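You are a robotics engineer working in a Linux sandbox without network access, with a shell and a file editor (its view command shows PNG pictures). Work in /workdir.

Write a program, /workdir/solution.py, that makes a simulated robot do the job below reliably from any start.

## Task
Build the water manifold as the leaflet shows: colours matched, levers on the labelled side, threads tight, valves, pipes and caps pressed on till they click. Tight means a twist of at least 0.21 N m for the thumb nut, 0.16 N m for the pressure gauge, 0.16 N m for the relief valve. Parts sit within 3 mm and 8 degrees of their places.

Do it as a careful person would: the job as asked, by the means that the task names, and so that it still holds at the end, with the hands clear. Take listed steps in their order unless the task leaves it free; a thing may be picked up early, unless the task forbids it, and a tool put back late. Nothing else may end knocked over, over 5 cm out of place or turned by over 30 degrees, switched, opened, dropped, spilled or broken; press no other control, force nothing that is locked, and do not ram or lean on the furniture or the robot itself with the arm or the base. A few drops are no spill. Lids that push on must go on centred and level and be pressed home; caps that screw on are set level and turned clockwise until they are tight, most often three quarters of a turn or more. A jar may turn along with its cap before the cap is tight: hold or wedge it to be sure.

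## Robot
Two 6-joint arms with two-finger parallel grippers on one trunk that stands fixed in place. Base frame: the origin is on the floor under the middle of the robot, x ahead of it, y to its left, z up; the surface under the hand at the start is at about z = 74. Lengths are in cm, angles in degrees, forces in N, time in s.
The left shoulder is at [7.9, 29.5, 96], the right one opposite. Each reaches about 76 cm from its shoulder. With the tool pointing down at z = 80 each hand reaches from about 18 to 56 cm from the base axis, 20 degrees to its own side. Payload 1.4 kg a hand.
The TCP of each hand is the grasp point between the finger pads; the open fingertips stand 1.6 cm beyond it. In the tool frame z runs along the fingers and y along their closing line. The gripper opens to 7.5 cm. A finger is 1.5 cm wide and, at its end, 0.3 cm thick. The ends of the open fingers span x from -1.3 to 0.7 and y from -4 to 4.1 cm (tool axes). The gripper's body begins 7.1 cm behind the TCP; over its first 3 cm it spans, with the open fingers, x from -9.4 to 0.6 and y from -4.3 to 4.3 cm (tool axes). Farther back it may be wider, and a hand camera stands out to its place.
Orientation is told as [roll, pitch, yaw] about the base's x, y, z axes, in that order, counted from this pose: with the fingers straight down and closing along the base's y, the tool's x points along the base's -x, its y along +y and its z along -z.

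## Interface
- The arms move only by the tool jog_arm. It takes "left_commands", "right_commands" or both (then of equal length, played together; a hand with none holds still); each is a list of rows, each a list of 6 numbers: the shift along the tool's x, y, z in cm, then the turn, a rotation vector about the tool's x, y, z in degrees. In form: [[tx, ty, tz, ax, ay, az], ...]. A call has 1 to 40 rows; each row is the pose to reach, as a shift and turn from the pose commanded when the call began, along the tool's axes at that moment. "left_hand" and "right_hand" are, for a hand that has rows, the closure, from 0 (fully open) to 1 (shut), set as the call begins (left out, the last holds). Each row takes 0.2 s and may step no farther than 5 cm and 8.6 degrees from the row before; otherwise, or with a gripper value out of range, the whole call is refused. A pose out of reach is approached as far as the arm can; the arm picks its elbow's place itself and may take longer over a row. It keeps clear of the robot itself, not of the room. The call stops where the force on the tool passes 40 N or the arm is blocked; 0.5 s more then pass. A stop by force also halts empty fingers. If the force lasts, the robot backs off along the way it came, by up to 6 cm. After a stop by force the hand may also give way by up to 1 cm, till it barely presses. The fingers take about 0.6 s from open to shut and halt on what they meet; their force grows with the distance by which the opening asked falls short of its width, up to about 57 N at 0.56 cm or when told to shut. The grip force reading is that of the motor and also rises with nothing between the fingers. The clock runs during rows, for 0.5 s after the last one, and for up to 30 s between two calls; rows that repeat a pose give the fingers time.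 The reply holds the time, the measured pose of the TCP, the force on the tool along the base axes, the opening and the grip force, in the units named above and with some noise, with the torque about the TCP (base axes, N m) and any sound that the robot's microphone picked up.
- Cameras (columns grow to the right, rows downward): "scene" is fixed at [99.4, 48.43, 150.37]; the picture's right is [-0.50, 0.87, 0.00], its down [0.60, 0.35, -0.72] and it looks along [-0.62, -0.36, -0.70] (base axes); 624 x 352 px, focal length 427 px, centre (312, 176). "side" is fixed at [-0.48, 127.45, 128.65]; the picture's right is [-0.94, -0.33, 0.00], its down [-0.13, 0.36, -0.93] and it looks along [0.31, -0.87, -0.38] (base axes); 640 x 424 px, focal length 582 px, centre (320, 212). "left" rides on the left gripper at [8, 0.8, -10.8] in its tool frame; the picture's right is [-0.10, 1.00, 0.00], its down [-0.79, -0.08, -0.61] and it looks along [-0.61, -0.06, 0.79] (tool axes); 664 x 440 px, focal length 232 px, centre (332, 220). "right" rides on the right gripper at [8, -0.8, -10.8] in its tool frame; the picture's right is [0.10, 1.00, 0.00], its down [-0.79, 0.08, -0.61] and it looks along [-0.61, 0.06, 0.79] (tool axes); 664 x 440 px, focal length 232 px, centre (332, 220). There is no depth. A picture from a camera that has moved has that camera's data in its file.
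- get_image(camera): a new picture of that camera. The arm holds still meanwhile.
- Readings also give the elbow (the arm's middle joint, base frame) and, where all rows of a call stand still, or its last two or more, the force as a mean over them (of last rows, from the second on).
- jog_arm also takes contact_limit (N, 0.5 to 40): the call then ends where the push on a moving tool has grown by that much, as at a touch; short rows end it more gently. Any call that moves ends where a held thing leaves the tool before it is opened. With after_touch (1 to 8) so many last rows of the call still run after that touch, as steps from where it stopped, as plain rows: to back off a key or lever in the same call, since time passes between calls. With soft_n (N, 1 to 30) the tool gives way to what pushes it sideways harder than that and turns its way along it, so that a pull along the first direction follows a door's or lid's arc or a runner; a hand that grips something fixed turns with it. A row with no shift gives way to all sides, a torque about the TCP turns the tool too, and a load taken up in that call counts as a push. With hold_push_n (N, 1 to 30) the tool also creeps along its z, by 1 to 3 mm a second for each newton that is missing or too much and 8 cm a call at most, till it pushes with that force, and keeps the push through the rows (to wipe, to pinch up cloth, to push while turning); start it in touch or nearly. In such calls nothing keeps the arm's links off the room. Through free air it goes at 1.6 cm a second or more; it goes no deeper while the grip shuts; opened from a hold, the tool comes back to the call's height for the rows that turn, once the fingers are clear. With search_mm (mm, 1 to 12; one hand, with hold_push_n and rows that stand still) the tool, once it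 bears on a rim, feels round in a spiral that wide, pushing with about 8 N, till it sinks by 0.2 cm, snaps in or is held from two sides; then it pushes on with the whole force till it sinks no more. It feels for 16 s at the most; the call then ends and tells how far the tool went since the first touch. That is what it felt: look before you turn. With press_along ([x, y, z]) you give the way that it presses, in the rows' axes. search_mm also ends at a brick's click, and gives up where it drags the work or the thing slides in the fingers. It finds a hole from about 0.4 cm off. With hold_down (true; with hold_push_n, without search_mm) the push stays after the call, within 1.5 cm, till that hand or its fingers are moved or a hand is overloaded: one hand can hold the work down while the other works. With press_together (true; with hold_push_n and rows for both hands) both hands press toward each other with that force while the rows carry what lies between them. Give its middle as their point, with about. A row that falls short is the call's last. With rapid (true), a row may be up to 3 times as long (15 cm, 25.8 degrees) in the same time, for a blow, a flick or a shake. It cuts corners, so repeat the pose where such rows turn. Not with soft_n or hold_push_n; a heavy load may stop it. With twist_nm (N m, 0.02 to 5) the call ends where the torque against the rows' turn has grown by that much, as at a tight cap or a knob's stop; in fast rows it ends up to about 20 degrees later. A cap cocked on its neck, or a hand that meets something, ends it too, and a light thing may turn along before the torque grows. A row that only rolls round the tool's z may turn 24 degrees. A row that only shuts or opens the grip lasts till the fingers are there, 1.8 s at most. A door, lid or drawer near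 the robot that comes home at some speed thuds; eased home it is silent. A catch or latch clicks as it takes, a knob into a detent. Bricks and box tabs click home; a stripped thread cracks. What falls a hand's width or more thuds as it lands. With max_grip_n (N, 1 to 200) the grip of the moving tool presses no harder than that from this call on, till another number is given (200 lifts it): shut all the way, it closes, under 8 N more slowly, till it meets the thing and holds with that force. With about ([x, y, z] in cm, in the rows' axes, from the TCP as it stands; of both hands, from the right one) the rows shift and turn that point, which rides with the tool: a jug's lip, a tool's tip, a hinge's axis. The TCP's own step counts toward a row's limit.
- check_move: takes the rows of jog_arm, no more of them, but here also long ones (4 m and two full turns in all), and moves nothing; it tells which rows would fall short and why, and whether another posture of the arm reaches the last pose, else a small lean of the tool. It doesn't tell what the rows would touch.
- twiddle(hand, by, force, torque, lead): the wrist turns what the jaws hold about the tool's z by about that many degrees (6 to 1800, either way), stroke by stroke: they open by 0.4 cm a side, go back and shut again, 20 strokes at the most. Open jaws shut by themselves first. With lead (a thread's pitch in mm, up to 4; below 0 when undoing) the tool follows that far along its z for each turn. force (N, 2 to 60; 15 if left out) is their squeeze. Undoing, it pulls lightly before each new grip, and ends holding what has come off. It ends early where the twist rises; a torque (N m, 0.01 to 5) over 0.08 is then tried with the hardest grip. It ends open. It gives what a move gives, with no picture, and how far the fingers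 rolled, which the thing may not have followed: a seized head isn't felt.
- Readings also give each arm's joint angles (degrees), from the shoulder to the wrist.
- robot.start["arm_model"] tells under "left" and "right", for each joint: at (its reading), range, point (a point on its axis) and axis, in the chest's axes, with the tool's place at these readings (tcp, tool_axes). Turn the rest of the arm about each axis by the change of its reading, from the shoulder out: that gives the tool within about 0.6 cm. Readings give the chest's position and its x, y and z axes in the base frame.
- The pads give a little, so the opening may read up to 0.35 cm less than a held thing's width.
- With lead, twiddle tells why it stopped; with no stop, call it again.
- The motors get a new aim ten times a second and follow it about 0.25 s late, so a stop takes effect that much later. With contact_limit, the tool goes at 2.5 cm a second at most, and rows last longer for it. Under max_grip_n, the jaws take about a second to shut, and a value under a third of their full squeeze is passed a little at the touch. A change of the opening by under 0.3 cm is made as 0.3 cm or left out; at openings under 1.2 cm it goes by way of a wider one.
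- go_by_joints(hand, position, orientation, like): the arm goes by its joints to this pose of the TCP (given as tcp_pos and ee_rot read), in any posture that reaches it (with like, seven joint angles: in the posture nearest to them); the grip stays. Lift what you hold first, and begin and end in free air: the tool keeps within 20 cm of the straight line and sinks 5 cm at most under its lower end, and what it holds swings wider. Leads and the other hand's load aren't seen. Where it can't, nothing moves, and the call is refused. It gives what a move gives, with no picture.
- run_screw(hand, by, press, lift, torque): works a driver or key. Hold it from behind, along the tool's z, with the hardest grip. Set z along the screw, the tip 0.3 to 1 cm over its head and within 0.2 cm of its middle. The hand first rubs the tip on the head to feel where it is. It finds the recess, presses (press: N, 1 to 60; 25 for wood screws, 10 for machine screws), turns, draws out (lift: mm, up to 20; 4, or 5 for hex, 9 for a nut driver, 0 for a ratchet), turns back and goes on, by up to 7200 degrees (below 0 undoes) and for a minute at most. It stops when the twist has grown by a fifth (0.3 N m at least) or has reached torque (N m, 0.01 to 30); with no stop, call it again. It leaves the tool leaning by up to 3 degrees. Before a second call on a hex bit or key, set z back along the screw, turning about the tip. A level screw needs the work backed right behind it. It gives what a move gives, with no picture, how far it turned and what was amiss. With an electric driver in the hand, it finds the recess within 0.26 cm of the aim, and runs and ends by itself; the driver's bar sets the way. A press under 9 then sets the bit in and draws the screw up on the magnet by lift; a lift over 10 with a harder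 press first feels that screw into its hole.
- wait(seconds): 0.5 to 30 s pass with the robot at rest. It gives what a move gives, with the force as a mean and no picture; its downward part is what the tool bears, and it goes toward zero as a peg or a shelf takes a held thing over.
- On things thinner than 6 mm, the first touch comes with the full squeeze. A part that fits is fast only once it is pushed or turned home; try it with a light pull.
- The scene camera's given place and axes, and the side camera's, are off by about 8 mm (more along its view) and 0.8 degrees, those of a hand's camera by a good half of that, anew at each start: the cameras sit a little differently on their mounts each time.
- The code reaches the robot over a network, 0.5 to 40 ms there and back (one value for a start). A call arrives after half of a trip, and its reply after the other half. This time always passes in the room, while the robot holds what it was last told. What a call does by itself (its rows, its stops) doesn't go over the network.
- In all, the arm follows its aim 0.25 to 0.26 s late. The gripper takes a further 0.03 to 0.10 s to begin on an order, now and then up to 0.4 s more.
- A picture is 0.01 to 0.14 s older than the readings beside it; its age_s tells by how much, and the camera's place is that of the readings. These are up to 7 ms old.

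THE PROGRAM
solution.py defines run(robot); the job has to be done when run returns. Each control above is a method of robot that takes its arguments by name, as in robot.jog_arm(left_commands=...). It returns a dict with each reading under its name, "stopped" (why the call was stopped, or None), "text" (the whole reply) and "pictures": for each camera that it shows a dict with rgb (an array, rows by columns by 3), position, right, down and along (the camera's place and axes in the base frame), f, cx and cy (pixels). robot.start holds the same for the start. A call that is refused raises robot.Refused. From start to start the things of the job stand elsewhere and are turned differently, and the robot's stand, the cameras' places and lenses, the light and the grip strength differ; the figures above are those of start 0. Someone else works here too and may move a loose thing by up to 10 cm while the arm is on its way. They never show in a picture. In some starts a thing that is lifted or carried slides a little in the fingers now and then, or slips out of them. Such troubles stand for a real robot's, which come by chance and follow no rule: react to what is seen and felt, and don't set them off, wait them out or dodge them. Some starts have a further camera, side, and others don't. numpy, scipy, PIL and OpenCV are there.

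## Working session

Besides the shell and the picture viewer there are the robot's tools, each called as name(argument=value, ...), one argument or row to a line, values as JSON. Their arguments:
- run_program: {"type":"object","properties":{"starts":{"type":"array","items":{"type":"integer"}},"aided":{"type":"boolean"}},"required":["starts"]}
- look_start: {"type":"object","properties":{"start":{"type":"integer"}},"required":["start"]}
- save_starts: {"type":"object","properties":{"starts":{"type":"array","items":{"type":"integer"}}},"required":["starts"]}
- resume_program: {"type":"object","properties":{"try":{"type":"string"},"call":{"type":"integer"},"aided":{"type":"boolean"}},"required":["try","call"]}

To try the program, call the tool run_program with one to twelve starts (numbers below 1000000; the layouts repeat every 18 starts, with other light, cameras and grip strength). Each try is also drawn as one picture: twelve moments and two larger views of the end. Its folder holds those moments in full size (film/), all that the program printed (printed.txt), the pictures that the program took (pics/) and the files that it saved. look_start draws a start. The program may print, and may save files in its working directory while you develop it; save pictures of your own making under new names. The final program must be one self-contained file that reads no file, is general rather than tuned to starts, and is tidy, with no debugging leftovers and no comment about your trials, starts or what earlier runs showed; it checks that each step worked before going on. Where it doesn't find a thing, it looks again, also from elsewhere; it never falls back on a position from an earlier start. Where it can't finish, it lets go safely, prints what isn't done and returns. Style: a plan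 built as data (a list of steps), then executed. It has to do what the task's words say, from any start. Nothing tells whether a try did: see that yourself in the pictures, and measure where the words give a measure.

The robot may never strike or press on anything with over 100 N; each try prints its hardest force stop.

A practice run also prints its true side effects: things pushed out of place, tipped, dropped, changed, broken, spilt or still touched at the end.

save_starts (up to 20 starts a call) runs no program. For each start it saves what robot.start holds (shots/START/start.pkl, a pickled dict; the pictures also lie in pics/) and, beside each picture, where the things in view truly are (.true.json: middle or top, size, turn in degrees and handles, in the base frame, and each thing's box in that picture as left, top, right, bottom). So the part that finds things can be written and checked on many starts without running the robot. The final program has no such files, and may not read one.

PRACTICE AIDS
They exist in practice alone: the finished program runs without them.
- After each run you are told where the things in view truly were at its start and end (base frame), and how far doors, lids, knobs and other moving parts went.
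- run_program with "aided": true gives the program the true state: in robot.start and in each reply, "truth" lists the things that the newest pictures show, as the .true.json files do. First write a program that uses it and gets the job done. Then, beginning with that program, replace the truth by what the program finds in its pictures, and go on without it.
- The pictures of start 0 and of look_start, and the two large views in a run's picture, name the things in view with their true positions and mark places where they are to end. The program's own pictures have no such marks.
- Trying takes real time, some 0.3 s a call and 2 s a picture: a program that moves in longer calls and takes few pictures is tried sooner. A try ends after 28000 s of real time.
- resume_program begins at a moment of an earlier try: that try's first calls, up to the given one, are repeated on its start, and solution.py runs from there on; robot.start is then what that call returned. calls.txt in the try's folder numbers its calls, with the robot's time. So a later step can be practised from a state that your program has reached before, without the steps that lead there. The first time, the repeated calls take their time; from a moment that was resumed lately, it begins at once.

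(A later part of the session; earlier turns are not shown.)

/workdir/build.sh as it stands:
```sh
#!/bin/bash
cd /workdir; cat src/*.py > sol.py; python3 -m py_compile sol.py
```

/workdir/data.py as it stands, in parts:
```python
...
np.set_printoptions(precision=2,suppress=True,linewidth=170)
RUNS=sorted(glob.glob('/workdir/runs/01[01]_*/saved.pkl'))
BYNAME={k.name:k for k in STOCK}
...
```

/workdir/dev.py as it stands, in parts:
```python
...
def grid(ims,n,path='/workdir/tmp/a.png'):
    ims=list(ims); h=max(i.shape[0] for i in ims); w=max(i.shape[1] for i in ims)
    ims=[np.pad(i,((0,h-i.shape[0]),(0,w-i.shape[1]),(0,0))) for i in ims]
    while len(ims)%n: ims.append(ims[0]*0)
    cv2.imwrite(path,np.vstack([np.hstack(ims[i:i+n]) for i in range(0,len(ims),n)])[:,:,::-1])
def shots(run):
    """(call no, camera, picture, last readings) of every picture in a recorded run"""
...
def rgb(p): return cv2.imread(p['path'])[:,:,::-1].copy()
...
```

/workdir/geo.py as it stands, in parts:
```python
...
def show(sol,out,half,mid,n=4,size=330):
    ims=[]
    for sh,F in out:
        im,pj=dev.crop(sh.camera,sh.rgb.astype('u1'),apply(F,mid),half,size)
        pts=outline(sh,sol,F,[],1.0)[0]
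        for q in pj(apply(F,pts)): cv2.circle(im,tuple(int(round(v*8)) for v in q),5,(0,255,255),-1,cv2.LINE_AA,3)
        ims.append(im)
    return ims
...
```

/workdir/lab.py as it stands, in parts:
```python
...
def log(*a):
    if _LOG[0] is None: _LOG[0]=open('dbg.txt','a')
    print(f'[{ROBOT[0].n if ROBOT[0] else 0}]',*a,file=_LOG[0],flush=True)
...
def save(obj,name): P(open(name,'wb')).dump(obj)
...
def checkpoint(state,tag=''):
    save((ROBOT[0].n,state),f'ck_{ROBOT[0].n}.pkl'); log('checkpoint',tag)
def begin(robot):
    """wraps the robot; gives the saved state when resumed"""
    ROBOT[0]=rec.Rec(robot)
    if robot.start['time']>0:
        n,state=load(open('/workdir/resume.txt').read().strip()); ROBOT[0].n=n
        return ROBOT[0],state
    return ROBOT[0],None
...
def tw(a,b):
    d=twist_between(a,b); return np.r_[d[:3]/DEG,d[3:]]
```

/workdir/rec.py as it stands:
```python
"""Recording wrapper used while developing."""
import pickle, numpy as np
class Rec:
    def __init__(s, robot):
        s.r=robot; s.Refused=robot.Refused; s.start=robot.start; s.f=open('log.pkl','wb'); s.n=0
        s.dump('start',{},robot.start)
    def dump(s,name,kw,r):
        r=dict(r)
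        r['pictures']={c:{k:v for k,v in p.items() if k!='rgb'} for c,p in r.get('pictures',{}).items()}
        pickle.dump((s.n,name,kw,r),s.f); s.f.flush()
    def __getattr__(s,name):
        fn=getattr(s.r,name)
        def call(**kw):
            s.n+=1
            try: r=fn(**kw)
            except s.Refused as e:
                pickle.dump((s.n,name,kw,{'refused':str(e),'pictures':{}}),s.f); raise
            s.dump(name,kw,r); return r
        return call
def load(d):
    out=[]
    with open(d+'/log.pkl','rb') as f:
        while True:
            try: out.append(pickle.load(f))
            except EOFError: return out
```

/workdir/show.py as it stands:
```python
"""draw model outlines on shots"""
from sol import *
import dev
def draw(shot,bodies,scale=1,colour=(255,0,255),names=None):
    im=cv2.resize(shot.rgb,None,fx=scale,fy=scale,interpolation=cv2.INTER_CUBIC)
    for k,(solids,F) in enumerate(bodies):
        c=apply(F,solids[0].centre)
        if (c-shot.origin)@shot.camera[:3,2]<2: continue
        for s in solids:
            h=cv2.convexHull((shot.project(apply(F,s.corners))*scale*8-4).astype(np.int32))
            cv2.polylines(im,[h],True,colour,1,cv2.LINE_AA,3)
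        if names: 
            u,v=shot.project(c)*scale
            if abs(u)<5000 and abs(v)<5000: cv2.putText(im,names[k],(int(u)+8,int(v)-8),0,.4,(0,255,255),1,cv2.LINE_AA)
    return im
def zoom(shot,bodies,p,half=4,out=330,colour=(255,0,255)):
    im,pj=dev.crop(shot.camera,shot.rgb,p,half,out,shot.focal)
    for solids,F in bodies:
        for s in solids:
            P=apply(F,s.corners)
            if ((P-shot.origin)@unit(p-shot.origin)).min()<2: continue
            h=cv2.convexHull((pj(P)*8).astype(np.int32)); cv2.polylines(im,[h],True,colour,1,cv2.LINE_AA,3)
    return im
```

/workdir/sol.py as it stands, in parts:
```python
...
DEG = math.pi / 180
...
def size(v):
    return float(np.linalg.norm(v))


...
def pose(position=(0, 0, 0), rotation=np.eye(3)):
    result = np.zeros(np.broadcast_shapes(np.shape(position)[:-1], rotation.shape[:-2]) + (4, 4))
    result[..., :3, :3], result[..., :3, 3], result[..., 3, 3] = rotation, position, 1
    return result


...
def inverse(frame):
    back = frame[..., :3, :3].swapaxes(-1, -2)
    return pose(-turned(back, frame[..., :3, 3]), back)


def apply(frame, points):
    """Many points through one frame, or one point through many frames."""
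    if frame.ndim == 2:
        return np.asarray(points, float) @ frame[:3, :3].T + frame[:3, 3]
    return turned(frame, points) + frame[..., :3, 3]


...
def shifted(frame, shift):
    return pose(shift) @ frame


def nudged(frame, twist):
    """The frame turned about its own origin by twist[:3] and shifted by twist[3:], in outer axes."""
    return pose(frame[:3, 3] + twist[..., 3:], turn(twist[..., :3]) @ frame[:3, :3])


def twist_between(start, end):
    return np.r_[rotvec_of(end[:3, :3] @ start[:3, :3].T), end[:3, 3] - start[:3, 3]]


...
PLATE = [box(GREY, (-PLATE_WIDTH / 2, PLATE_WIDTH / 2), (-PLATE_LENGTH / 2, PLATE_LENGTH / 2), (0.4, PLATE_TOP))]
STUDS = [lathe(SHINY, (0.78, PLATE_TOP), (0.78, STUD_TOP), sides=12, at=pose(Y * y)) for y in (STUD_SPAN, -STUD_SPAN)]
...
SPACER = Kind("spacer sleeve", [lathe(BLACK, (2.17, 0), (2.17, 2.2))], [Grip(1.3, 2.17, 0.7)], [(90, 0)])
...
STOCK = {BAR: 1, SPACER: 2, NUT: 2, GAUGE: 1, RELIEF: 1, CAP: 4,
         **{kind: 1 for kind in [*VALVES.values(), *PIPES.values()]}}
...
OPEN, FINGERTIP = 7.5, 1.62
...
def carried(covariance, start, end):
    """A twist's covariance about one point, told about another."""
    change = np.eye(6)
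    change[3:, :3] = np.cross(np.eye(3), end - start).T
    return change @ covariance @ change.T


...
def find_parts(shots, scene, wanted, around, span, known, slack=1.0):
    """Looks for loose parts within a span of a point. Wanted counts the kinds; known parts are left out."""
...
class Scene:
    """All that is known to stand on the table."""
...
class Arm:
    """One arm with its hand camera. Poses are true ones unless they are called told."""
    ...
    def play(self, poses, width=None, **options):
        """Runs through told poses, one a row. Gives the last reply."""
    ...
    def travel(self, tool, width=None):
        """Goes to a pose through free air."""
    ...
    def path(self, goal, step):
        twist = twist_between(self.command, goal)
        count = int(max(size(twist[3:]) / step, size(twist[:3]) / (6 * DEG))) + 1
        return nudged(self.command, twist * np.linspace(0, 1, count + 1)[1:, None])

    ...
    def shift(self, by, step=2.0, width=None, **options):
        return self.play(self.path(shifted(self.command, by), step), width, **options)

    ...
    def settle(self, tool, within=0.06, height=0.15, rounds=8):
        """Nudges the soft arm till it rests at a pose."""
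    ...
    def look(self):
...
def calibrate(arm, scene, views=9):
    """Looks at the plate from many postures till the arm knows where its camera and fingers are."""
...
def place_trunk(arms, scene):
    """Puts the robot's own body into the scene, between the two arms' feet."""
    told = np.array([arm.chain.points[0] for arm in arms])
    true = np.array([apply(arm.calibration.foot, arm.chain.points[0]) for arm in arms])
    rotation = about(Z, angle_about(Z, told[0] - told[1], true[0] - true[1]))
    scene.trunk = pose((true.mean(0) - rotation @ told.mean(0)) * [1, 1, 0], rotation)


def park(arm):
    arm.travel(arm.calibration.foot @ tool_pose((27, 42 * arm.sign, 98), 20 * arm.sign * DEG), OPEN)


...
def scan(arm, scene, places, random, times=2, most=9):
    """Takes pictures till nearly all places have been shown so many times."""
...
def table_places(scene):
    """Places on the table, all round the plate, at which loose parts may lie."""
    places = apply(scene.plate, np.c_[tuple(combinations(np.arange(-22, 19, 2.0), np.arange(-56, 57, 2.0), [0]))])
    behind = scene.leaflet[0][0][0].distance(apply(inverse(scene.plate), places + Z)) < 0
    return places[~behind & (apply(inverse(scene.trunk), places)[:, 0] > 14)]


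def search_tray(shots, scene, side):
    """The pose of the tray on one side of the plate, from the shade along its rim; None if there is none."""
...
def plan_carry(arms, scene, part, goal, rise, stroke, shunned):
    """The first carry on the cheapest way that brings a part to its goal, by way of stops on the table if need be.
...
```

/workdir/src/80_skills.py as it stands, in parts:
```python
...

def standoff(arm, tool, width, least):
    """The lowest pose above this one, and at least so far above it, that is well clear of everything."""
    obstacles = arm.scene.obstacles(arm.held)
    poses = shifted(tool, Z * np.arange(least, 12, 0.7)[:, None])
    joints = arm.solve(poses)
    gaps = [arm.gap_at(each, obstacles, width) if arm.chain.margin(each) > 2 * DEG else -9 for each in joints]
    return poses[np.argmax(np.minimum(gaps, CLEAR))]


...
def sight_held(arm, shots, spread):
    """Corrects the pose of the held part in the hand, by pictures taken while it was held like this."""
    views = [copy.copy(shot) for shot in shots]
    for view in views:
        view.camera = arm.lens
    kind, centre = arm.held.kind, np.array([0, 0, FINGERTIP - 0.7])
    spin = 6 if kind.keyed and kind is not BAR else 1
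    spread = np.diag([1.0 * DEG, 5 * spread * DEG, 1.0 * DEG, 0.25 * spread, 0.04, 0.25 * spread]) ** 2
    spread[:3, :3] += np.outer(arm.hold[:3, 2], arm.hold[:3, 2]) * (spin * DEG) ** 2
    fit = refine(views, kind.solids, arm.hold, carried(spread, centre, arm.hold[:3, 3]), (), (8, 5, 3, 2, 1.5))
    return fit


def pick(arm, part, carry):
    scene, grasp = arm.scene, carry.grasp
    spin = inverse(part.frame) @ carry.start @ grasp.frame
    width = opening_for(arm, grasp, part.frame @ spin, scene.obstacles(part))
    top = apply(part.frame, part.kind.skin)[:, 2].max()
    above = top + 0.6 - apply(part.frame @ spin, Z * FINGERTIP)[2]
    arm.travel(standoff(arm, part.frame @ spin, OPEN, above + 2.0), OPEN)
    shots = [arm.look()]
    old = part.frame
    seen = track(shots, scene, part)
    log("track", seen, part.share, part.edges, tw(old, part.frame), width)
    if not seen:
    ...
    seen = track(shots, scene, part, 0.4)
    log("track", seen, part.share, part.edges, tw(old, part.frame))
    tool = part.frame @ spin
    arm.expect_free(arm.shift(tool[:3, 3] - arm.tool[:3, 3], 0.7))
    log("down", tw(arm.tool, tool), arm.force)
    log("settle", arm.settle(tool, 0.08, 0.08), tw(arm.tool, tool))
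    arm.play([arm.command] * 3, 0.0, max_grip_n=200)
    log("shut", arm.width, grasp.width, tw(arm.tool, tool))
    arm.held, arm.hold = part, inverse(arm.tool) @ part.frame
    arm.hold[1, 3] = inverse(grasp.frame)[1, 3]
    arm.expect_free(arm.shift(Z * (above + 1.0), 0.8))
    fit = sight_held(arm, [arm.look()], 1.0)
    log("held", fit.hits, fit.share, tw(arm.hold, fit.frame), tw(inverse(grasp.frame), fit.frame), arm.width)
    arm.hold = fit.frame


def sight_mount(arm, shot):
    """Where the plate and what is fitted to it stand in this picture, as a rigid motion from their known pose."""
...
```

```bash
cd /workdir && cat runs/012_start0/dbg.txt; ls runs/012_start0/pics | tail -4; ./py -c "
import glob,dev,cv2
fs=sorted(glob.glob('runs/012_start0/pics/*.png'),key=lambda f:int(f.split('/')[-1].split('_')[0]))[-3:]
dev.grid([cv2.imread(f)[:300,120:560,::-1] for f in fs],3)"
```

```text
[94] scan 9
[125] scan 9
[125] manifold bar [29.95  2.92 75.92] 1.0 0.64 0.75
[125] pressure gauge [ 29.44 -23.07  77.11] 1.0 0.58 0.77
[125] red pipe [ 44.9  -48.67  75.11] 0.03 0.94 0.76
[125] relief valve [ 34.9  -35.46  75.9 ] 0.11 0.68 0.79
[125] white lever valve [48.66 27.98 76.92] 1.0 0.65 0.68
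[125] white pipe [ 48.46 -20.39  77.96] 1.0 0.91 0.68
[125] red lever valve [43.32 42.76 75.63] -0.0 0.79 0.47
[125] green lever valve [44.74 38.14 75.82] -0.0 0.76 0.49
[125] test cap [ 40.77 -20.47  75.76] 1.0 0.86 0.99
[125] test cap [ 40.72 -26.1   75.73] 1.0 0.85 0.98
[125] blue lever valve [56.75 39.08 75.35] 0.0 0.74 0.43
[125] blue pipe [ 48.04 -25.98  78.  ] 1.0 0.91 0.64
[125] test cap [ 28.53 -39.66  75.64] 1.0 0.76 0.96
[125] thumb nut [32.14 46.45 75.2 ] 1.0 0.79 0.85
[125] green pipe [ 48.5  -31.86  77.93] 1.0 0.92 0.62
[125] spacer sleeve [34.9  53.09 75.17] 1.0 0.73 0.91
[125] spacer sleeve [40.56 52.66 75.15] 1.0 0.79 0.89
[125] thumb nut [29.91 37.37 75.2 ] 1.0 0.56 0.9
[125] test cap [ 40.73 -31.87  75.77] -0.0 0.8 0.62
[125] checkpoint 
[125] left True 0.08726646259971647
[128] track True 0.8736845173012566 0.95 [-0.01  0.01 -0.    0.06  0.37  0.36] 3.970039876364237
[132] track True 0.9537138708028128 0.953125 [-0.02 -0.04  0.   -0.06 -0.04  0.18]
[133] down [-0.06  0.   -0.09 -0.05  0.02 -0.11] [0.9 0.1 0.1]
[134] settle True [-0.11  0.09 -0.08 -0.04  0.02  0.05]
[135] shut 2.04 2.17 [-0.13  0.09  0.13 -0.04 -0.    0.02]
[138] held 42 0.9767441860465116 [ 0.06 -0.53 -0.    0.01  0.   -0.08] [ 2.63 -0.41 29.76  0.05  0.   -0.1 ] 2.04
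[138] checkpoint 
158_left.json
158_left.png
164_left.json
164_left.png
```

View /workdir/tmp/a.png

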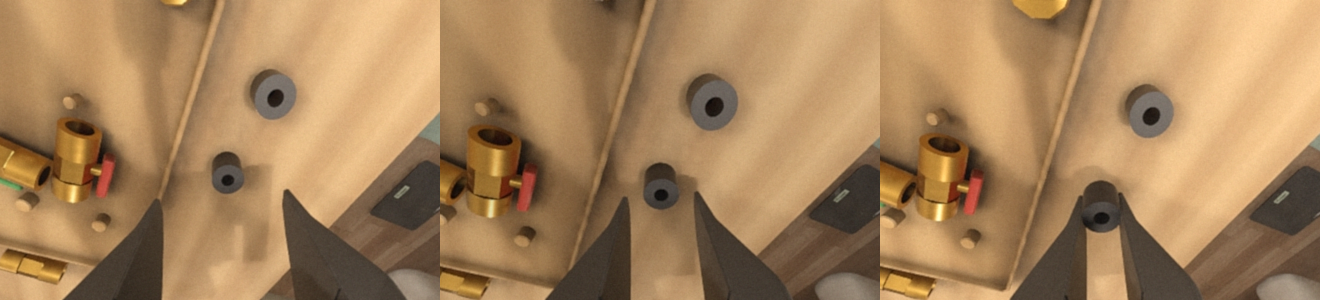

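```bash
cd /workdir && python3 - <<'EOF'
p='src/80_skills.py'; s=open(p).read()
s=s.replace("""    spin = inverse(part.frame) @ carry.start @ grasp.frame
""","""    part.frame, spin = carry.start, grasp.frame
""")
s=s.replace("""    arm.held, arm.hold = part, inverse(arm.tool) @ part.frame
    arm.hold[1, 3] = inverse(grasp.frame)[1, 3]
""","""    slip = twist_between(pose(PINCH), inverse(arm.tool) @ tool @ pose(PINCH)) * [0, 1, 0, 1, 0, 1]
    arm.held, arm.hold = part, nudged(pose(PINCH), slip) @ pose(-PINCH) @ inverse(grasp.frame)
""")
s=s.replace("kind, centre = arm.held.kind, np.array([0, 0, FINGERTIP - 0.7])","kind = arm.held.kind").replace("carried(spread, centre,","carried(spread, PINCH,")
s=s.replace("def standoff(","PINCH = Z * (FINGERTIP - 0.7)\n\n\ndef standoff(")
s+='''def present(arm, end, rise, lifts=(1.5, 0.6)):
    """Brings the held part right over its mate. Gives the part's pose at its seat."""
    arm.travel(standoff(arm, shifted(end, Z * rise) @ inverse(arm.hold), arm.width, lifts[0]))
    for lift in lifts[1:] * 2:
        shot = arm.look()
        held = sight_held(arm, [shot], 0.5)
        log("held", held.hits, held.share, tw(arm.hold, held.frame), arm.width)
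        arm.hold = held.frame
        fit = sight_mount(arm, shot)
        seat = fit.frame @ inverse(arm.scene.plate) @ end
        log("mount", fit.hits, fit.share, tw(end, seat), np.sqrt(np.diag(carried(np.linalg.inv(fit.information + 1e-3 * np.eye(6)), fit.frame[:3, 3], end[:3, 3])))[3:])
        debug(shot, [(PLATE + STUDS, fit.frame), (arm.held.kind.solids, arm.tool @ arm.hold)] + [(p.kind.solids, fit.frame @ inverse(arm.scene.plate) @ p.frame) for p in arm.scene.parts if p.fitted], shifted(seat, Z * rise)[:3, 3])
        tool = shifted(seat, Z * (rise + lift)) @ inverse(arm.hold)
        log("settle", arm.settle(tool), tw(arm.tool, tool))
    return seat


'''
open(p,'w').write(s)
EOF
cat >> lab.py <<'EOF'
def debug(shot,bodies,p,half=4.5):
    import show,cv2
    im=np.hstack([show.zoom(shot,[],p,half,330),show.zoom(shot,bodies,p,half,330)])
    cv2.imwrite(f'z_{ROBOT[0].n:04d}.png',im[:,:,::-1])
sol.log,sol.tw,sol.debug=log,tw,debug
def startup(robot):
    scene=Scene(); arms=[Arm(robot,s,scene) for s in('left','right')]
    for arm in arms: park(arm)
    for arm in arms: calibrate(arm,scene); park(arm)
    place_trunk(arms,scene); random=np.random.default_rng(0); places=table_places(scene); shots=[]
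    for arm in arms:
        ss=scan(arm,scene,places[arm.sign*(places[:,1]-scene.plate[1,3])>-3],random); park(arm); shots+=ss; log('scan',len(ss))
        scene.trays[arm.sign]=search_tray(ss,scene,arm.sign)
    scene.parts=find_parts(shots,scene,STOCK,apply(scene.plate,(-3,0,0)),(20,57),[]); scene.unknown=[]
    G=inverse(scene.trunk)
    for p in scene.parts: log(p.kind.name,apply(G,p.centre),round(p.frame[2,2],2),round(p.share,2),round(p.edges,2))
    save(shots,'survey.pkl')
    return scene,arms
def state_line(arm,seat,r=None):
    d=tw(seat,arm.tool@arm.hold); c=tw(arm.told,arm.command)
    log('  at',d,'lag',c,'F',arm.force,'w',arm.width,'' if r is None else extra(r))
def extra(r):
    return ' | '.join(l for l in r['text'].split('\n') if not l.startswith(('time','left_','right_','chest','truth','right joints','left joints')))[:400]+f" stopped={r['stopped']} M={r['left_moment']},{r['right_moment']}"
EOF
cat > zs.py <<'EOF'
"""./py zs.py run [first [count]] : tile the debug zooms"""
import sys,glob,dev,cv2
fs=sorted(glob.glob(glob.glob('/workdir/runs/'+sys.argv[1]+'*')[0]+'/z_*.png'))
a=int(sys.argv[2]) if len(sys.argv)>2 else 0; n=int(sys.argv[3]) if len(sys.argv)>3 else 6
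fs=[f for f in fs if int(f[-8:-4])>=a][:n]; ims=[]
for f in fs:
    im=cv2.imread(f)[:,:,::-1].copy(); cv2.putText(im,f[-8:-4],(3,14),0,.5,(0,255,255),1); ims.append(im)
dev.grid(ims,2)
EOF
cat > solution.py <<'EOF'
import sys; sys.path.insert(0,'/workdir')
from lab import *
def fetch(scene,arms,kind,y,z,rise,stroke=0):
    goal=scene.plate@pose((0,y,z)); p=min([p for p in scene.parts if p.kind is kind and not p.fitted],key=lambda p:size(p.centre-goal[:3,3]))
    c=plan_carry(arms,scene,p,goal,rise+1,stroke,[]); log(kind.name,c.arm.side,c.final,c.grasp.lean/DEG)
    pick(c.arm,p,c); return p,c
def run(robot):
    robot,state=begin(robot)
    try:
        scene,arms=state[:2]
        for y in (15.21,-15.21):
            p,c=fetch(scene,arms,SPACER,y,.8,4.7); arm=c.arm
            seat=present(arm,c.end,4.7); checkpoint((scene,arms,c,seat))
            for k in range(7):
                r=arm.shift(-Z*min(.8,tw(seat,arm.tool@arm.hold)[5]+.2),.4); state_line(arm,seat,r)
            r=arm.play([arm.command]*2,3.4); state_line(arm,seat,r)
            p.frame,p.fitted,arm.held=c.end,True,None
            arm.shift(Z*7,1.5)
        checkpoint((scene,arms))
    except Exception: log(traceback.format_exc())
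EOF
./build.sh; echo /workdir/runs/012_start0/ck_125.pkl > resume.txt
```

```text
(no output)
```

resume_program(
  try="012_start0",
  call=125,
  aided=true,
)

```text
start 0: the program ran to its end; ended at 234 s after 57 calls; force stops 0; side effects: mf spacer0 is still touched; picture: runs/013_start0/film.png
truly, at the start (base frame, cm): mounting plate middle [45.5, 4.0, 76.7], turned -90.0 degrees; manifold bar middle [28.7, 3.0, 76.1], turned -82.0 degrees; spacer sleeve middle [34.3, 53.0, 75.1], turned -124.0 degrees; spacer sleeve middle [39.8, 52.7, 75.1], turned 149.0 degrees; thumb nut middle [31.5, 46.4, 75.2], turned -84.0 degrees; thumb nut middle [29.4, 37.6, 75.2], turned 178.0 degrees; blue lever valve middle [56.5, 39.4, 75.0], turned -8.0 degrees; blue pipe middle [48.5, -25.7, 77.8], turned -90.0 degrees; test cap middle [41.0, -20.1, 75.5], turned -90.0 degrees; red lever valve middle [42.7, 43.4, 75.4], turned 85.0 degrees; red pipe middle [45.1, -47.8, 74.9], turned -139.0 degrees; test cap middle [41.0, -25.7, 75.5], turned -90.0 degrees; white lever valve middle [47.5, 28.1, 76.9], turned -90.0 degrees; white pipe middle [48.5, -20.1, 77.8], turned -90.0 degrees; test cap middle [41.0, -31.3, 75.5], turned -90.0 degrees; green lever valve middle [44.7, 38.4, 75.4], turned -9.0 degrees
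truly, at the end (base frame, cm): mounting plate middle [45.5, 4.0, 76.7], turned -90.0 degrees; manifold bar middle [28.7, 3.0, 76.1], turned -82.0 degrees; spacer sleeve middle [34.3, 53.0, 77.8], turned -125.0 degrees; spacer sleeve middle [56.0, 19.9, 75.1], turned 88.0 degrees; thumb nut middle [31.5, 46.4, 75.2], turned -84.0 degrees; thumb nut middle [29.4, 37.6, 75.2], turned 178.0 degrees; blue lever valve middle [56.5, 39.4, 75.0], turned -8.0 degrees; blue pipe middle [48.5, -25.7, 77.8], turned -90.0 degrees; test cap middle [41.0, -20.1, 75.5], turned -90.0 degrees; red lever valve middle [42.7, 43.4, 75.4], turned 85.0 degrees; red pipe middle [45.1, -47.8, 74.9], turned -139.0 degrees; test cap middle [41.0, -25.7, 75.5], turned -90.0 degrees; white lever valve middle [47.5, 28.1, 76.9], turned -90.0 degrees; white pipe middle [48.5, -20.1, 77.8], turned -90.0 degrees; test cap middle [41.0, -31.3, 75.5], turned -90.0 degrees; green lever valve middle [44.7, 38.4, 75.4], turned -9.0 degrees
```

```bash
cd /workdir && cat runs/013_start0/dbg.txt | cut -c1-330; head -3 runs/013_start0/calls.txt; tail -2 runs/013_start0/calls.txt; ./py zs.py 013 0 4
```

```text
[125] spacer sleeve left True 5.0
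[128] track True 0.8784726858139038 0.9672131147540983 [-0.04 -0.01 -0.    0.06  0.34  0.39] 3.970039876364237
[132] track True 0.9415628153225397 0.9765625 [-0.01 -0.05  0.   -0.06 -0.03  0.14]
[133] down [-0.19  0.13 -0.09 -0.1  -0.02 -0.25] [-0.2 -1.1  1.3]
[137] settle True [ 0.   -0.19  0.25  0.05  0.02  0.01]
[138] shut 2.04 2.17 [ 0.27 -0.03  0.04  0.02 -0.01 -0.04]
[141] held 40 1.0 [ 0.04  0.24 -0.03 -0.03  0.01 -0.13] [ 0.04  0.08 -0.03 -0.04  0.01 -0.09] 2.04
[144] held 39 0.975 [-0.04 -0.29 -0.03 -0.   -0.01  0.01] 2.04
[144] mount 170 0.9139784946236559 [0.21 0.02 0.14 0.13 0.08 0.15] [0.02 0.01 0.08]
[148] settle True [ 0.   -0.17 -0.17  0.01  0.03  0.12]
[150] held 38 0.95 [-0.05 -0.19  0.01 -0.   -0.   -0.  ] 2.04
[150] mount 176 0.9119170984455959 [ 0.31 -0.1   0.17  0.12  0.11  0.22] [0.02 0.01 0.07]
[154] settle True [ 0.09 -0.09  0.1   0.05  0.03  0.14]
[154] checkpoint 
[155]   at [-0.14 -0.2  -0.13  0.01 -0.03  4.78] lag [ 0.19  0.14  0.13  0.02  0.05 -0.24] F [1.3 0.1 0.9] w 2.04  stopped=None M=[-0.04, 0.05, 0.01],[0.0, 0.0, 0.05]
[156]   at [-0.27 -0.38 -0.13  0.12 -0.08  4.62] lag [ 0.33  0.32  0.04 -0.1   0.04 -0.88] F [ 1.7 -0.3  4.6] w 2.04  stopped=None M=[-0.02, 0.0, 0.0],[-0.03, 0.0, 0.04]
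[157]   at [-0.27 -0.38 -0.15  0.16 -0.09  4.58] lag [ 0.33  0.32  0.14 -0.12  0.11 -1.64] F [ 3.3 -0.2  7. ] w 2.04  stopped=None M=[0.04, 0.05, 0.0],[0.04, -0.02, 0.01]
[158]   at [-0.17 -0.39 -0.12  0.18 -0.06  4.55] lag [ 0.24  0.34  0.13 -0.13  0.1  -2.4 ] F [ 3.6 -0.9 10.5] w 2.04  stopped=None M=[0.09, 0.09, 0.01],[0.01, -0.01, 0.02]
[159]   at [-0.19 -0.49 -0.15  0.18 -0.05  4.53] lag [ 0.26  0.43  0.13 -0.13  0.08 -3.19] F [ 4.  -1.8 13.9] w 2.04  stopped=None M=[0.07, 0.17, 0.0],[-0.02, -0.03, 0.04]
[160]   at [-0.3  -0.57 -0.17  0.17 -0.06  4.47] lag [ 0.38  0.51  0.04 -0.14  0.01 -3.93] F [ 2.6 -0.7 16.2] w 2.04  stopped=None M=[0.06, 0.21, 0.07],[0.01, -0.07, 0.03]
[161]   at [-0.32 -0.67 -0.14  0.17 -0.06  4.43] lag [ 0.4   0.61  0.04 -0.13  0.03 -4.69] F [ 2.9 -1.  19.5] w 2.04  stopped=None M=[0.08, 0.22, 0.03],[0.01, 0.02, -0.01]
[162]   at [ 0.25  0.9  -0.02 -0.24  0.27 -0.13] lag [-0.26 -0.99  0.02  0.49 -0.17 -0.12] F [1.9 0.3 0.5] w 3.44  stopped=None M=[0.02, 0.09, 0.05],[0.0, -0.02, 0.04]
[163] spacer sleeve left True 25.0
[166] track True 0.9603242963234468 0.9710144927536232 [ 0.03 -0.    0.    0.11 -0.02  0.09] 3.970039876364237
[171] track True 0.9255705123121225 0.9716312056737588 [ 0.06 -0.02 -0.   -0.01 -0.    0.01]
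[172] down [ 0.02  0.15  0.08 -0.15 -0.06 -0.07] [0.4 1.2 0.9]
[178] settle True [-0.05 -0.38 -0.29  0.06 -0.06 -0.04]
[179] shut 1.98 2.17 [-0.03 -0.25 -0.26  0.03 -0.04 -0.05]
[182] held 43 1.0 [ 0.09 -3.09 -0.04 -0.09 -0.   -0.04] [ 0.09 -3.29 -0.04 -0.08 -0.    0.01] 1.98
[182] Traceback (most recent call last):
  File "solution.py", line 13, in run
    seat=present(arm,c.end,4.7); checkpoint((scene,arms,c,seat))
  File "/workdir/sol.py", line 1636, in present
    arm.travel(standoff(arm, shifted(end, Z * rise) @ inverse(arm.hold), arm.width, lifts[0]))
    ~~~~~~~~~~^^^^^^^^^^^^^^^^^^^^^^^^^^^^^^^^^^^^^^^^^^^^^^^^^^^^^^^^^^^^^^^^^^^^^^^^^^^^^^^^
  File "/workdir/sol.py", line 1127, in travel
    way += self.route(self.reach(tool), self.width if width is None else max(width, self.width))
                      ~~~~~~~~~~^^^^^^
  File "/workdir/sol.py", line 1049, in reach
    raise Trouble(f"the {self.side} arm cannot reach {tool[:3, 3].round(1)}")
sol.Trouble: the left arm cannot reach [46.9 -8.9 83.1]

1 1.6 s wait
2 1.6 s get_image
3 3.1 s wait
181 233.8 s wait
182 233.8 s get_image
```

View /workdir/tmp/a.png

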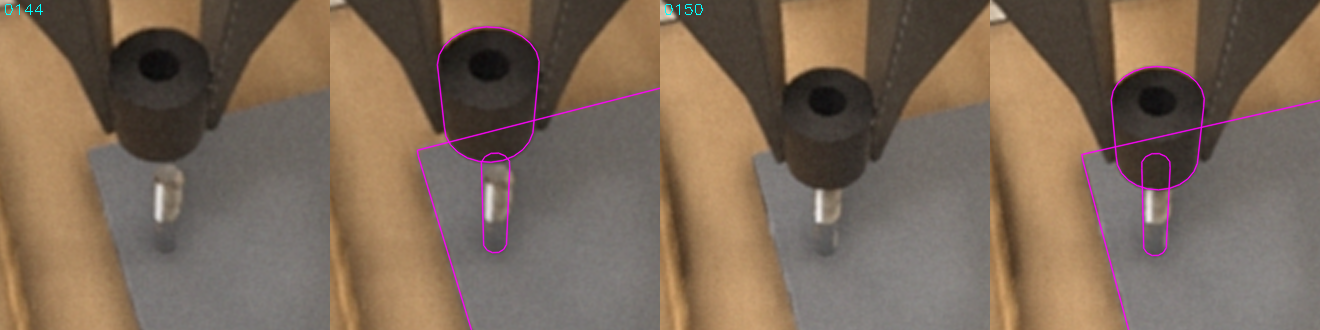

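```bash
cd /workdir
cat > solution.py <<'EOF'
import sys; sys.path.insert(0,'/workdir')
from lab import *
def run(robot):
    robot,state=begin(robot)
    try:
        scene,arms,c,seat=state; arm=c.arm
        down=[float(v) for v in -arm.tool[2,:3]]
        for k in range(2):
            r=arm.play([arm.command]*2,hold_push_n=8,search_mm=5,press_along=down); state_line(arm,seat,r); log(r['time'],r['text'][:600] if k==0 else '')
        r=arm.play([arm.command]*2); state_line(arm,seat,r)
        sh=arm.look(); debug(sh,[(SPACER.solids,arm.tool@arm.hold)],seat[:3,3])
        r=arm.play([arm.command]*2,3.4); state_line(arm,seat,r)
        r=arm.shift(Z*7,1.5); state_line(arm,seat,r)
        sh=arm.look(); debug(sh,[(SPACER.solids,seat)],seat[:3,3])
    except Exception: log(traceback.format_exc())
EOF
echo /workdir/runs/013_start0/ck_154.pkl > resume.txt
```

```text
(no output)
```

resume_program(
  try="013_start0",
  call=154,
  aided=true,
)

```text
start 0: the program ran to its end; ended at 247 s after 9 calls; force stops 0; side effects: none; picture: runs/014_start0/film.png
truly, at the start (base frame, cm): mounting plate middle [45.5, 4.0, 76.7], turned -90.0 degrees; manifold bar middle [28.7, 3.0, 76.1], turned -82.0 degrees; spacer sleeve middle [34.3, 53.0, 75.1], turned -124.0 degrees; spacer sleeve middle [39.8, 52.7, 75.1], turned 149.0 degrees; thumb nut middle [31.5, 46.4, 75.2], turned -84.0 degrees; thumb nut middle [29.4, 37.6, 75.2], turned 178.0 degrees; blue lever valve middle [56.5, 39.4, 75.0], turned -8.0 degrees; blue pipe middle [48.5, -25.7, 77.8], turned -90.0 degrees; test cap middle [41.0, -20.1, 75.5], turned -90.0 degrees; red lever valve middle [42.7, 43.4, 75.4], turned 85.0 degrees; red pipe middle [45.1, -47.8, 74.9], turned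 -139.0 degrees; test cap middle [41.0, -25.7, 75.5], turned -90.0 degrees; white lever valve middle [47.5, 28.1, 76.9], turned -90.0 degrees; white pipe middle [48.5, -20.1, 77.8], turned -90.0 degrees; test cap middle [41.0, -31.3, 75.5], turned -90.0 degrees; green lever valve middle [44.7, 38.4, 75.4], turned -9.0 degrees
truly, at the end (base frame, cm): mounting plate middle [45.5, 4.0, 76.7], turned -90.0 degrees; manifold bar middle [28.7, 3.0, 76.1], turned -82.0 degrees; spacer sleeve middle [34.3, 53.0, 75.1], turned -124.0 degrees; spacer sleeve middle [49.3, 22.5, 75.1], turned -18.0 degrees; thumb nut middle [31.5, 46.4, 75.2], turned -84.0 degrees; thumb nut middle [29.4, 37.6, 75.2], turned 178.0 degrees; blue lever valve middle [56.5, 39.4, 75.0], turned -8.0 degrees; blue pipe middle [48.5, -25.7, 77.8], turned -90.0 degrees; test cap middle [41.0, -20.1, 75.5], turned -90.0 degrees; red lever valve middle [42.7, 43.4, 75.4], turned 85.0 degrees; red pipe middle [45.1, -47.8, 74.9], turned -139.0 degrees; test cap middle [41.0, -25.7, 75.5], turned -90.0 degrees; white lever valve middle [47.5, 28.1, 76.9], turned -90.0 degrees; white pipe middle [48.5, -20.1, 77.8], turned -90.0 degrees; test cap middle [41.0, -31.3, 75.5], turned -90.0 degrees; green lever valve middle [44.7, 38.4, 75.4], turned -9.0 degrees
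```

```bash
cd /workdir; cat runs/014_start0/dbg.txt | cut -c1-500; ./py zs.py 014 0 4
```

```text
[155]   at [ 0.66  1.47  0.07  0.09 -0.11  4.51] lag [0. 0. 0. 0. 0. 0.] F [ 0.8  1.5 10.9] w 2.04 the left tool went since the first touch: [0.09, -0.03, -0.02] stopped=None M=[0.02, 0.21, 0.02],[0.0, 0.01, 0.06]
[155] 225.1 time: 225.1
left_tcp_pos: [46.06, 18.65, 81.13]
left_ee_rot: [1.3, -0.5, -12.7]
left_ft_force: [0.8, 1.5, 10.9]
left_mean force: [-1.0, 0.16, 9.41]
left_moment: [0.02, 0.21, 0.02]
left_width: 2.04
left_gripper_force: 56.7
left_joint angles: [16.0, 49.1, 0.0, 73.4, 57.1, 91.3, 3.3]
left_elbow: [27.11, 24.0, 113.31]
right_tcp_pos: [27.62, -42.1, 98.37]
right_ee_rot: [-1.0, -1.6, -20.9]
right_ft_force: [1.3, -0.2, 0.1]
right_mean force: [0.84, -0.21, 0.24]
right_moment: [0.0, 0.01, 0.06]
right_width: 7.5
right_gripper_force: 0.1
right_joint angles: [-27.5, 2.6, 0.0, 100.9, 74.8, 90.8, -6.6]
right
[156]   at [ 0.67  1.57  0.07  0.16 -0.16  4.52] lag [0. 0. 0. 0. 0. 0.] F [ 1.3  0.  11.2] w 2.04 the left tool went since the first touch: [0.11, -0.05, 0.0] stopped=None M=[0.04, 0.17, 0.0],[0.0, -0.05, 0.03]
[156] 241.8 
[157]   at [ 0.67  1.57  0.07  0.16 -0.16  4.52] lag [-0. -0. -0.  0.  0.  0.] F [ 1.   0.8 10.4] w 2.04  stopped=None M=[0.03, 0.19, -0.04],[0.0, 0.01, 0.03]
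[160]   at [ 0.2  -0.63 -0.1   1.22 -0.55  2.71] lag [ 0.61  2.22  0.1  -0.89  0.47  1.84] F [-1.   0.5  1.8] w 3.42  stopped=None M=[0.05, 0.06, -0.02],[0.02, -0.01, 0.03]
[161]   at [ 0.37  0.36  0.03  0.39 -0.63  8.35] lag [ 0.38  1.25  0.   -0.38  0.39  3.16] F [ 0.   0.1 -1.8] w 3.42  stopped=None M=[0.05, -0.06, -0.01],[-0.01, 0.03, 0.01]
```

```bash
cd /workdir && ./py -c "
import rec
for run in ('013_start0','014_start0'):
  for n,name,kw,r in rec.load('runs/'+run):
    if r.get('truth') and (name=='get_image' or run[2]=='4'):
        print(n,name,[(t['centre'],t['tilt'],t['foot_top_z']) for t in r['truth'] if 'spacer' in t['name']])
print(r['truth'][0])
"
```

```text
128 get_image [([34.3, 53.0, 75.1], 0, [74.0, 76.2]), ([39.8, 52.7, 75.1], 0, [74.0, 76.2])]
132 get_image [([34.3, 53.0, 75.1], 0, [74.0, 76.2]), ([39.8, 52.7, 75.1], 0, [74.0, 76.2])]
141 get_image [([34.3, 53.0, 75.1], 0, [74.0, 76.2]), ([39.5, 52.6, 77.6], 1, [76.5, 78.7])]
144 get_image [([34.3, 53.0, 75.1], 0, [74.0, 76.2]), ([45.9, 19.4, 82.5], 1, [81.4, 83.7])]
150 get_image [([34.3, 53.0, 75.1], 0, [74.0, 76.2]), ([45.9, 19.1, 81.0], 1, [79.9, 82.2])]
166 get_image [([34.3, 53.0, 75.1], 0, [74.0, 76.2]), ([56.0, 19.9, 75.1], 0, [74.0, 76.2])]
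171 get_image [([34.3, 53.0, 75.1], 0, [74.0, 76.2]), ([56.0, 19.9, 75.1], 0, [74.0, 76.2])]
182 get_image [([34.3, 53.0, 77.8], 1, [76.7, 78.9]), ([56.0, 19.9, 75.1], 0, [74.0, 76.2])]
0 start [([34.3, 53.0, 75.1], 0, [74.0, 76.2]), ([45.8, 19.2, 81.1], 1, [79.9, 82.2])]
155 jog_arm [([34.3, 53.0, 75.1], 0, [74.0, 76.2]), ([45.9, 19.1, 80.6], 1, [79.5, 81.7])]
156 jog_arm [([34.3, 53.0, 75.1], 0, [74.0, 76.2]), ([46.0, 19.1, 80.6], 2, [79.5, 81.7])]
157 jog_arm [([34.3, 53.0, 75.1], 0, [74.0, 76.2]), ([46.0, 19.1, 80.6], 2, [79.5, 81.7])]
158 wait [([34.3, 53.0, 75.1], 0, [74.0, 76.2]), ([46.0, 19.1, 80.6], 2, [79.5, 81.7])]
159 get_image [([34.3, 53.0, 75.1], 0, [74.0, 76.2]), ([46.0, 19.1, 80.6], 2, [79.5, 81.7])]
160 jog_arm [([34.3, 53.0, 75.1], 0, [74.0, 76.2]), ([49.3, 22.5, 75.1], 0, [74.0, 76.2])]
161 jog_arm [([34.3, 53.0, 75.1], 0, [74.0, 76.2]), ([49.3, 22.5, 75.1], 0, [74.0, 76.2])]
162 wait [([34.3, 53.0, 75.1], 0, [74.0, 76.2]), ([49.3, 22.5, 75.1], 0, [74.0, 76.2])]
163 get_image [([34.3, 53.0, 75.1], 0, [74.0, 76.2]), ([49.3, 22.5, 75.1], 0, [74.0, 76.2])]
{'name': 'mounting plate', 'centre': [45.5, 4.0, 76.7], 'size': [33.6, 9.0, 5.5], 'yaw': -90.0, 'tilt': 0, 'foot_top_z': [74.0, 79.5]}
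```

View /workdir/tmp/a.png

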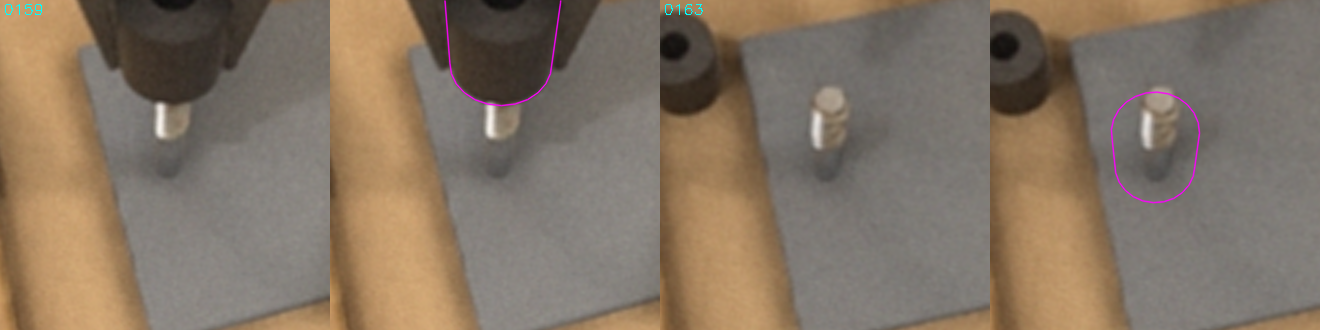

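```bash
cd /workdir && cat >> lab.py <<'EOF'
def replay_shot(run,n,arm):
    """the Shot that arm.look() gave at call n of a recorded run"""
    import dev
    for m,cam,p,last in dev.shots(run):
        if m==n:
            p=dict(p); p['rgb']=dev.rgb(p)
            class R:
                def wait(s,**k): return last
                def get_image(s,camera): return {'pictures':{camera:p}}
            arm.robot=R(); sl=arm.slack; j=arm.joints; arm.joints=None; sh=arm.look(); return sh,p['truth']
EOF
cat > tmp/a1.py <<'EOF'
from lab import *
import show,dev
n,(scene,arms,c,seat)=load('runs/013_start0/ck_154.pkl'); arm=arms[0]; ims=[]
print(arm.calibration.values*np.r_[[1/DEG]*3,1,1,1,[1/DEG]*11,1,1,1]); print(tw(arm.told_lens,arm.lens))
for run,n in(('runs/013_start0',144),('runs/013_start0',150),('runs/014_start0',163)):
    sh,truth=replay_shot(run,n,arm); fit=sight_mount(arm,sh)
    print(n,sh.focal,'held in plate',apply(inverse(fit.frame)@arm.tool@arm.hold,[0,0,0]),[np.array(t['centre'])-[45.5,4,75.1] for t in truth if 'spacer' in t['name']][-1],tw(scene.plate,fit.frame))
    ims.append(show.zoom(sh,[(PLATE+STUDS,fit.frame)],apply(fit.frame,(0,15.21,3)),3,440))
dev.grid([np.hstack(ims),show.draw(sh,[(PLATE+STUDS,fit.frame)],2)[:600]],1)
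EOF
./py tmp/a1.py
```

```text
[ 1.31 -3.11  2.65 -0.3   0.65 -1.5  -0.62  0.1   0.08 -2.34  0.03  0.09  0.49  0.46  1.   -0.43  2.65  0.12  0.33  0.41]
[ 0.58 -0.11 -0.23 -0.09 -0.5   0.47]
144 232.4 held in plate [-0.07 15.41  7.44] [ 0.4 15.4  7.4] [ 0.22  0.02 -0.04  0.08 -0.04  0.09]
150 232.4 held in plate [-0.   15.18  5.92] [ 0.4 15.1  5.9] [ 0.32 -0.09  0.04  0.11  0.03  0.14]
163 232.4 held in plate [ 0.44 14.62  9.18] [ 3.8 18.5  0. ] [ 0.13 -0.12 -0.02  0.04 -0.05  0.15]
```

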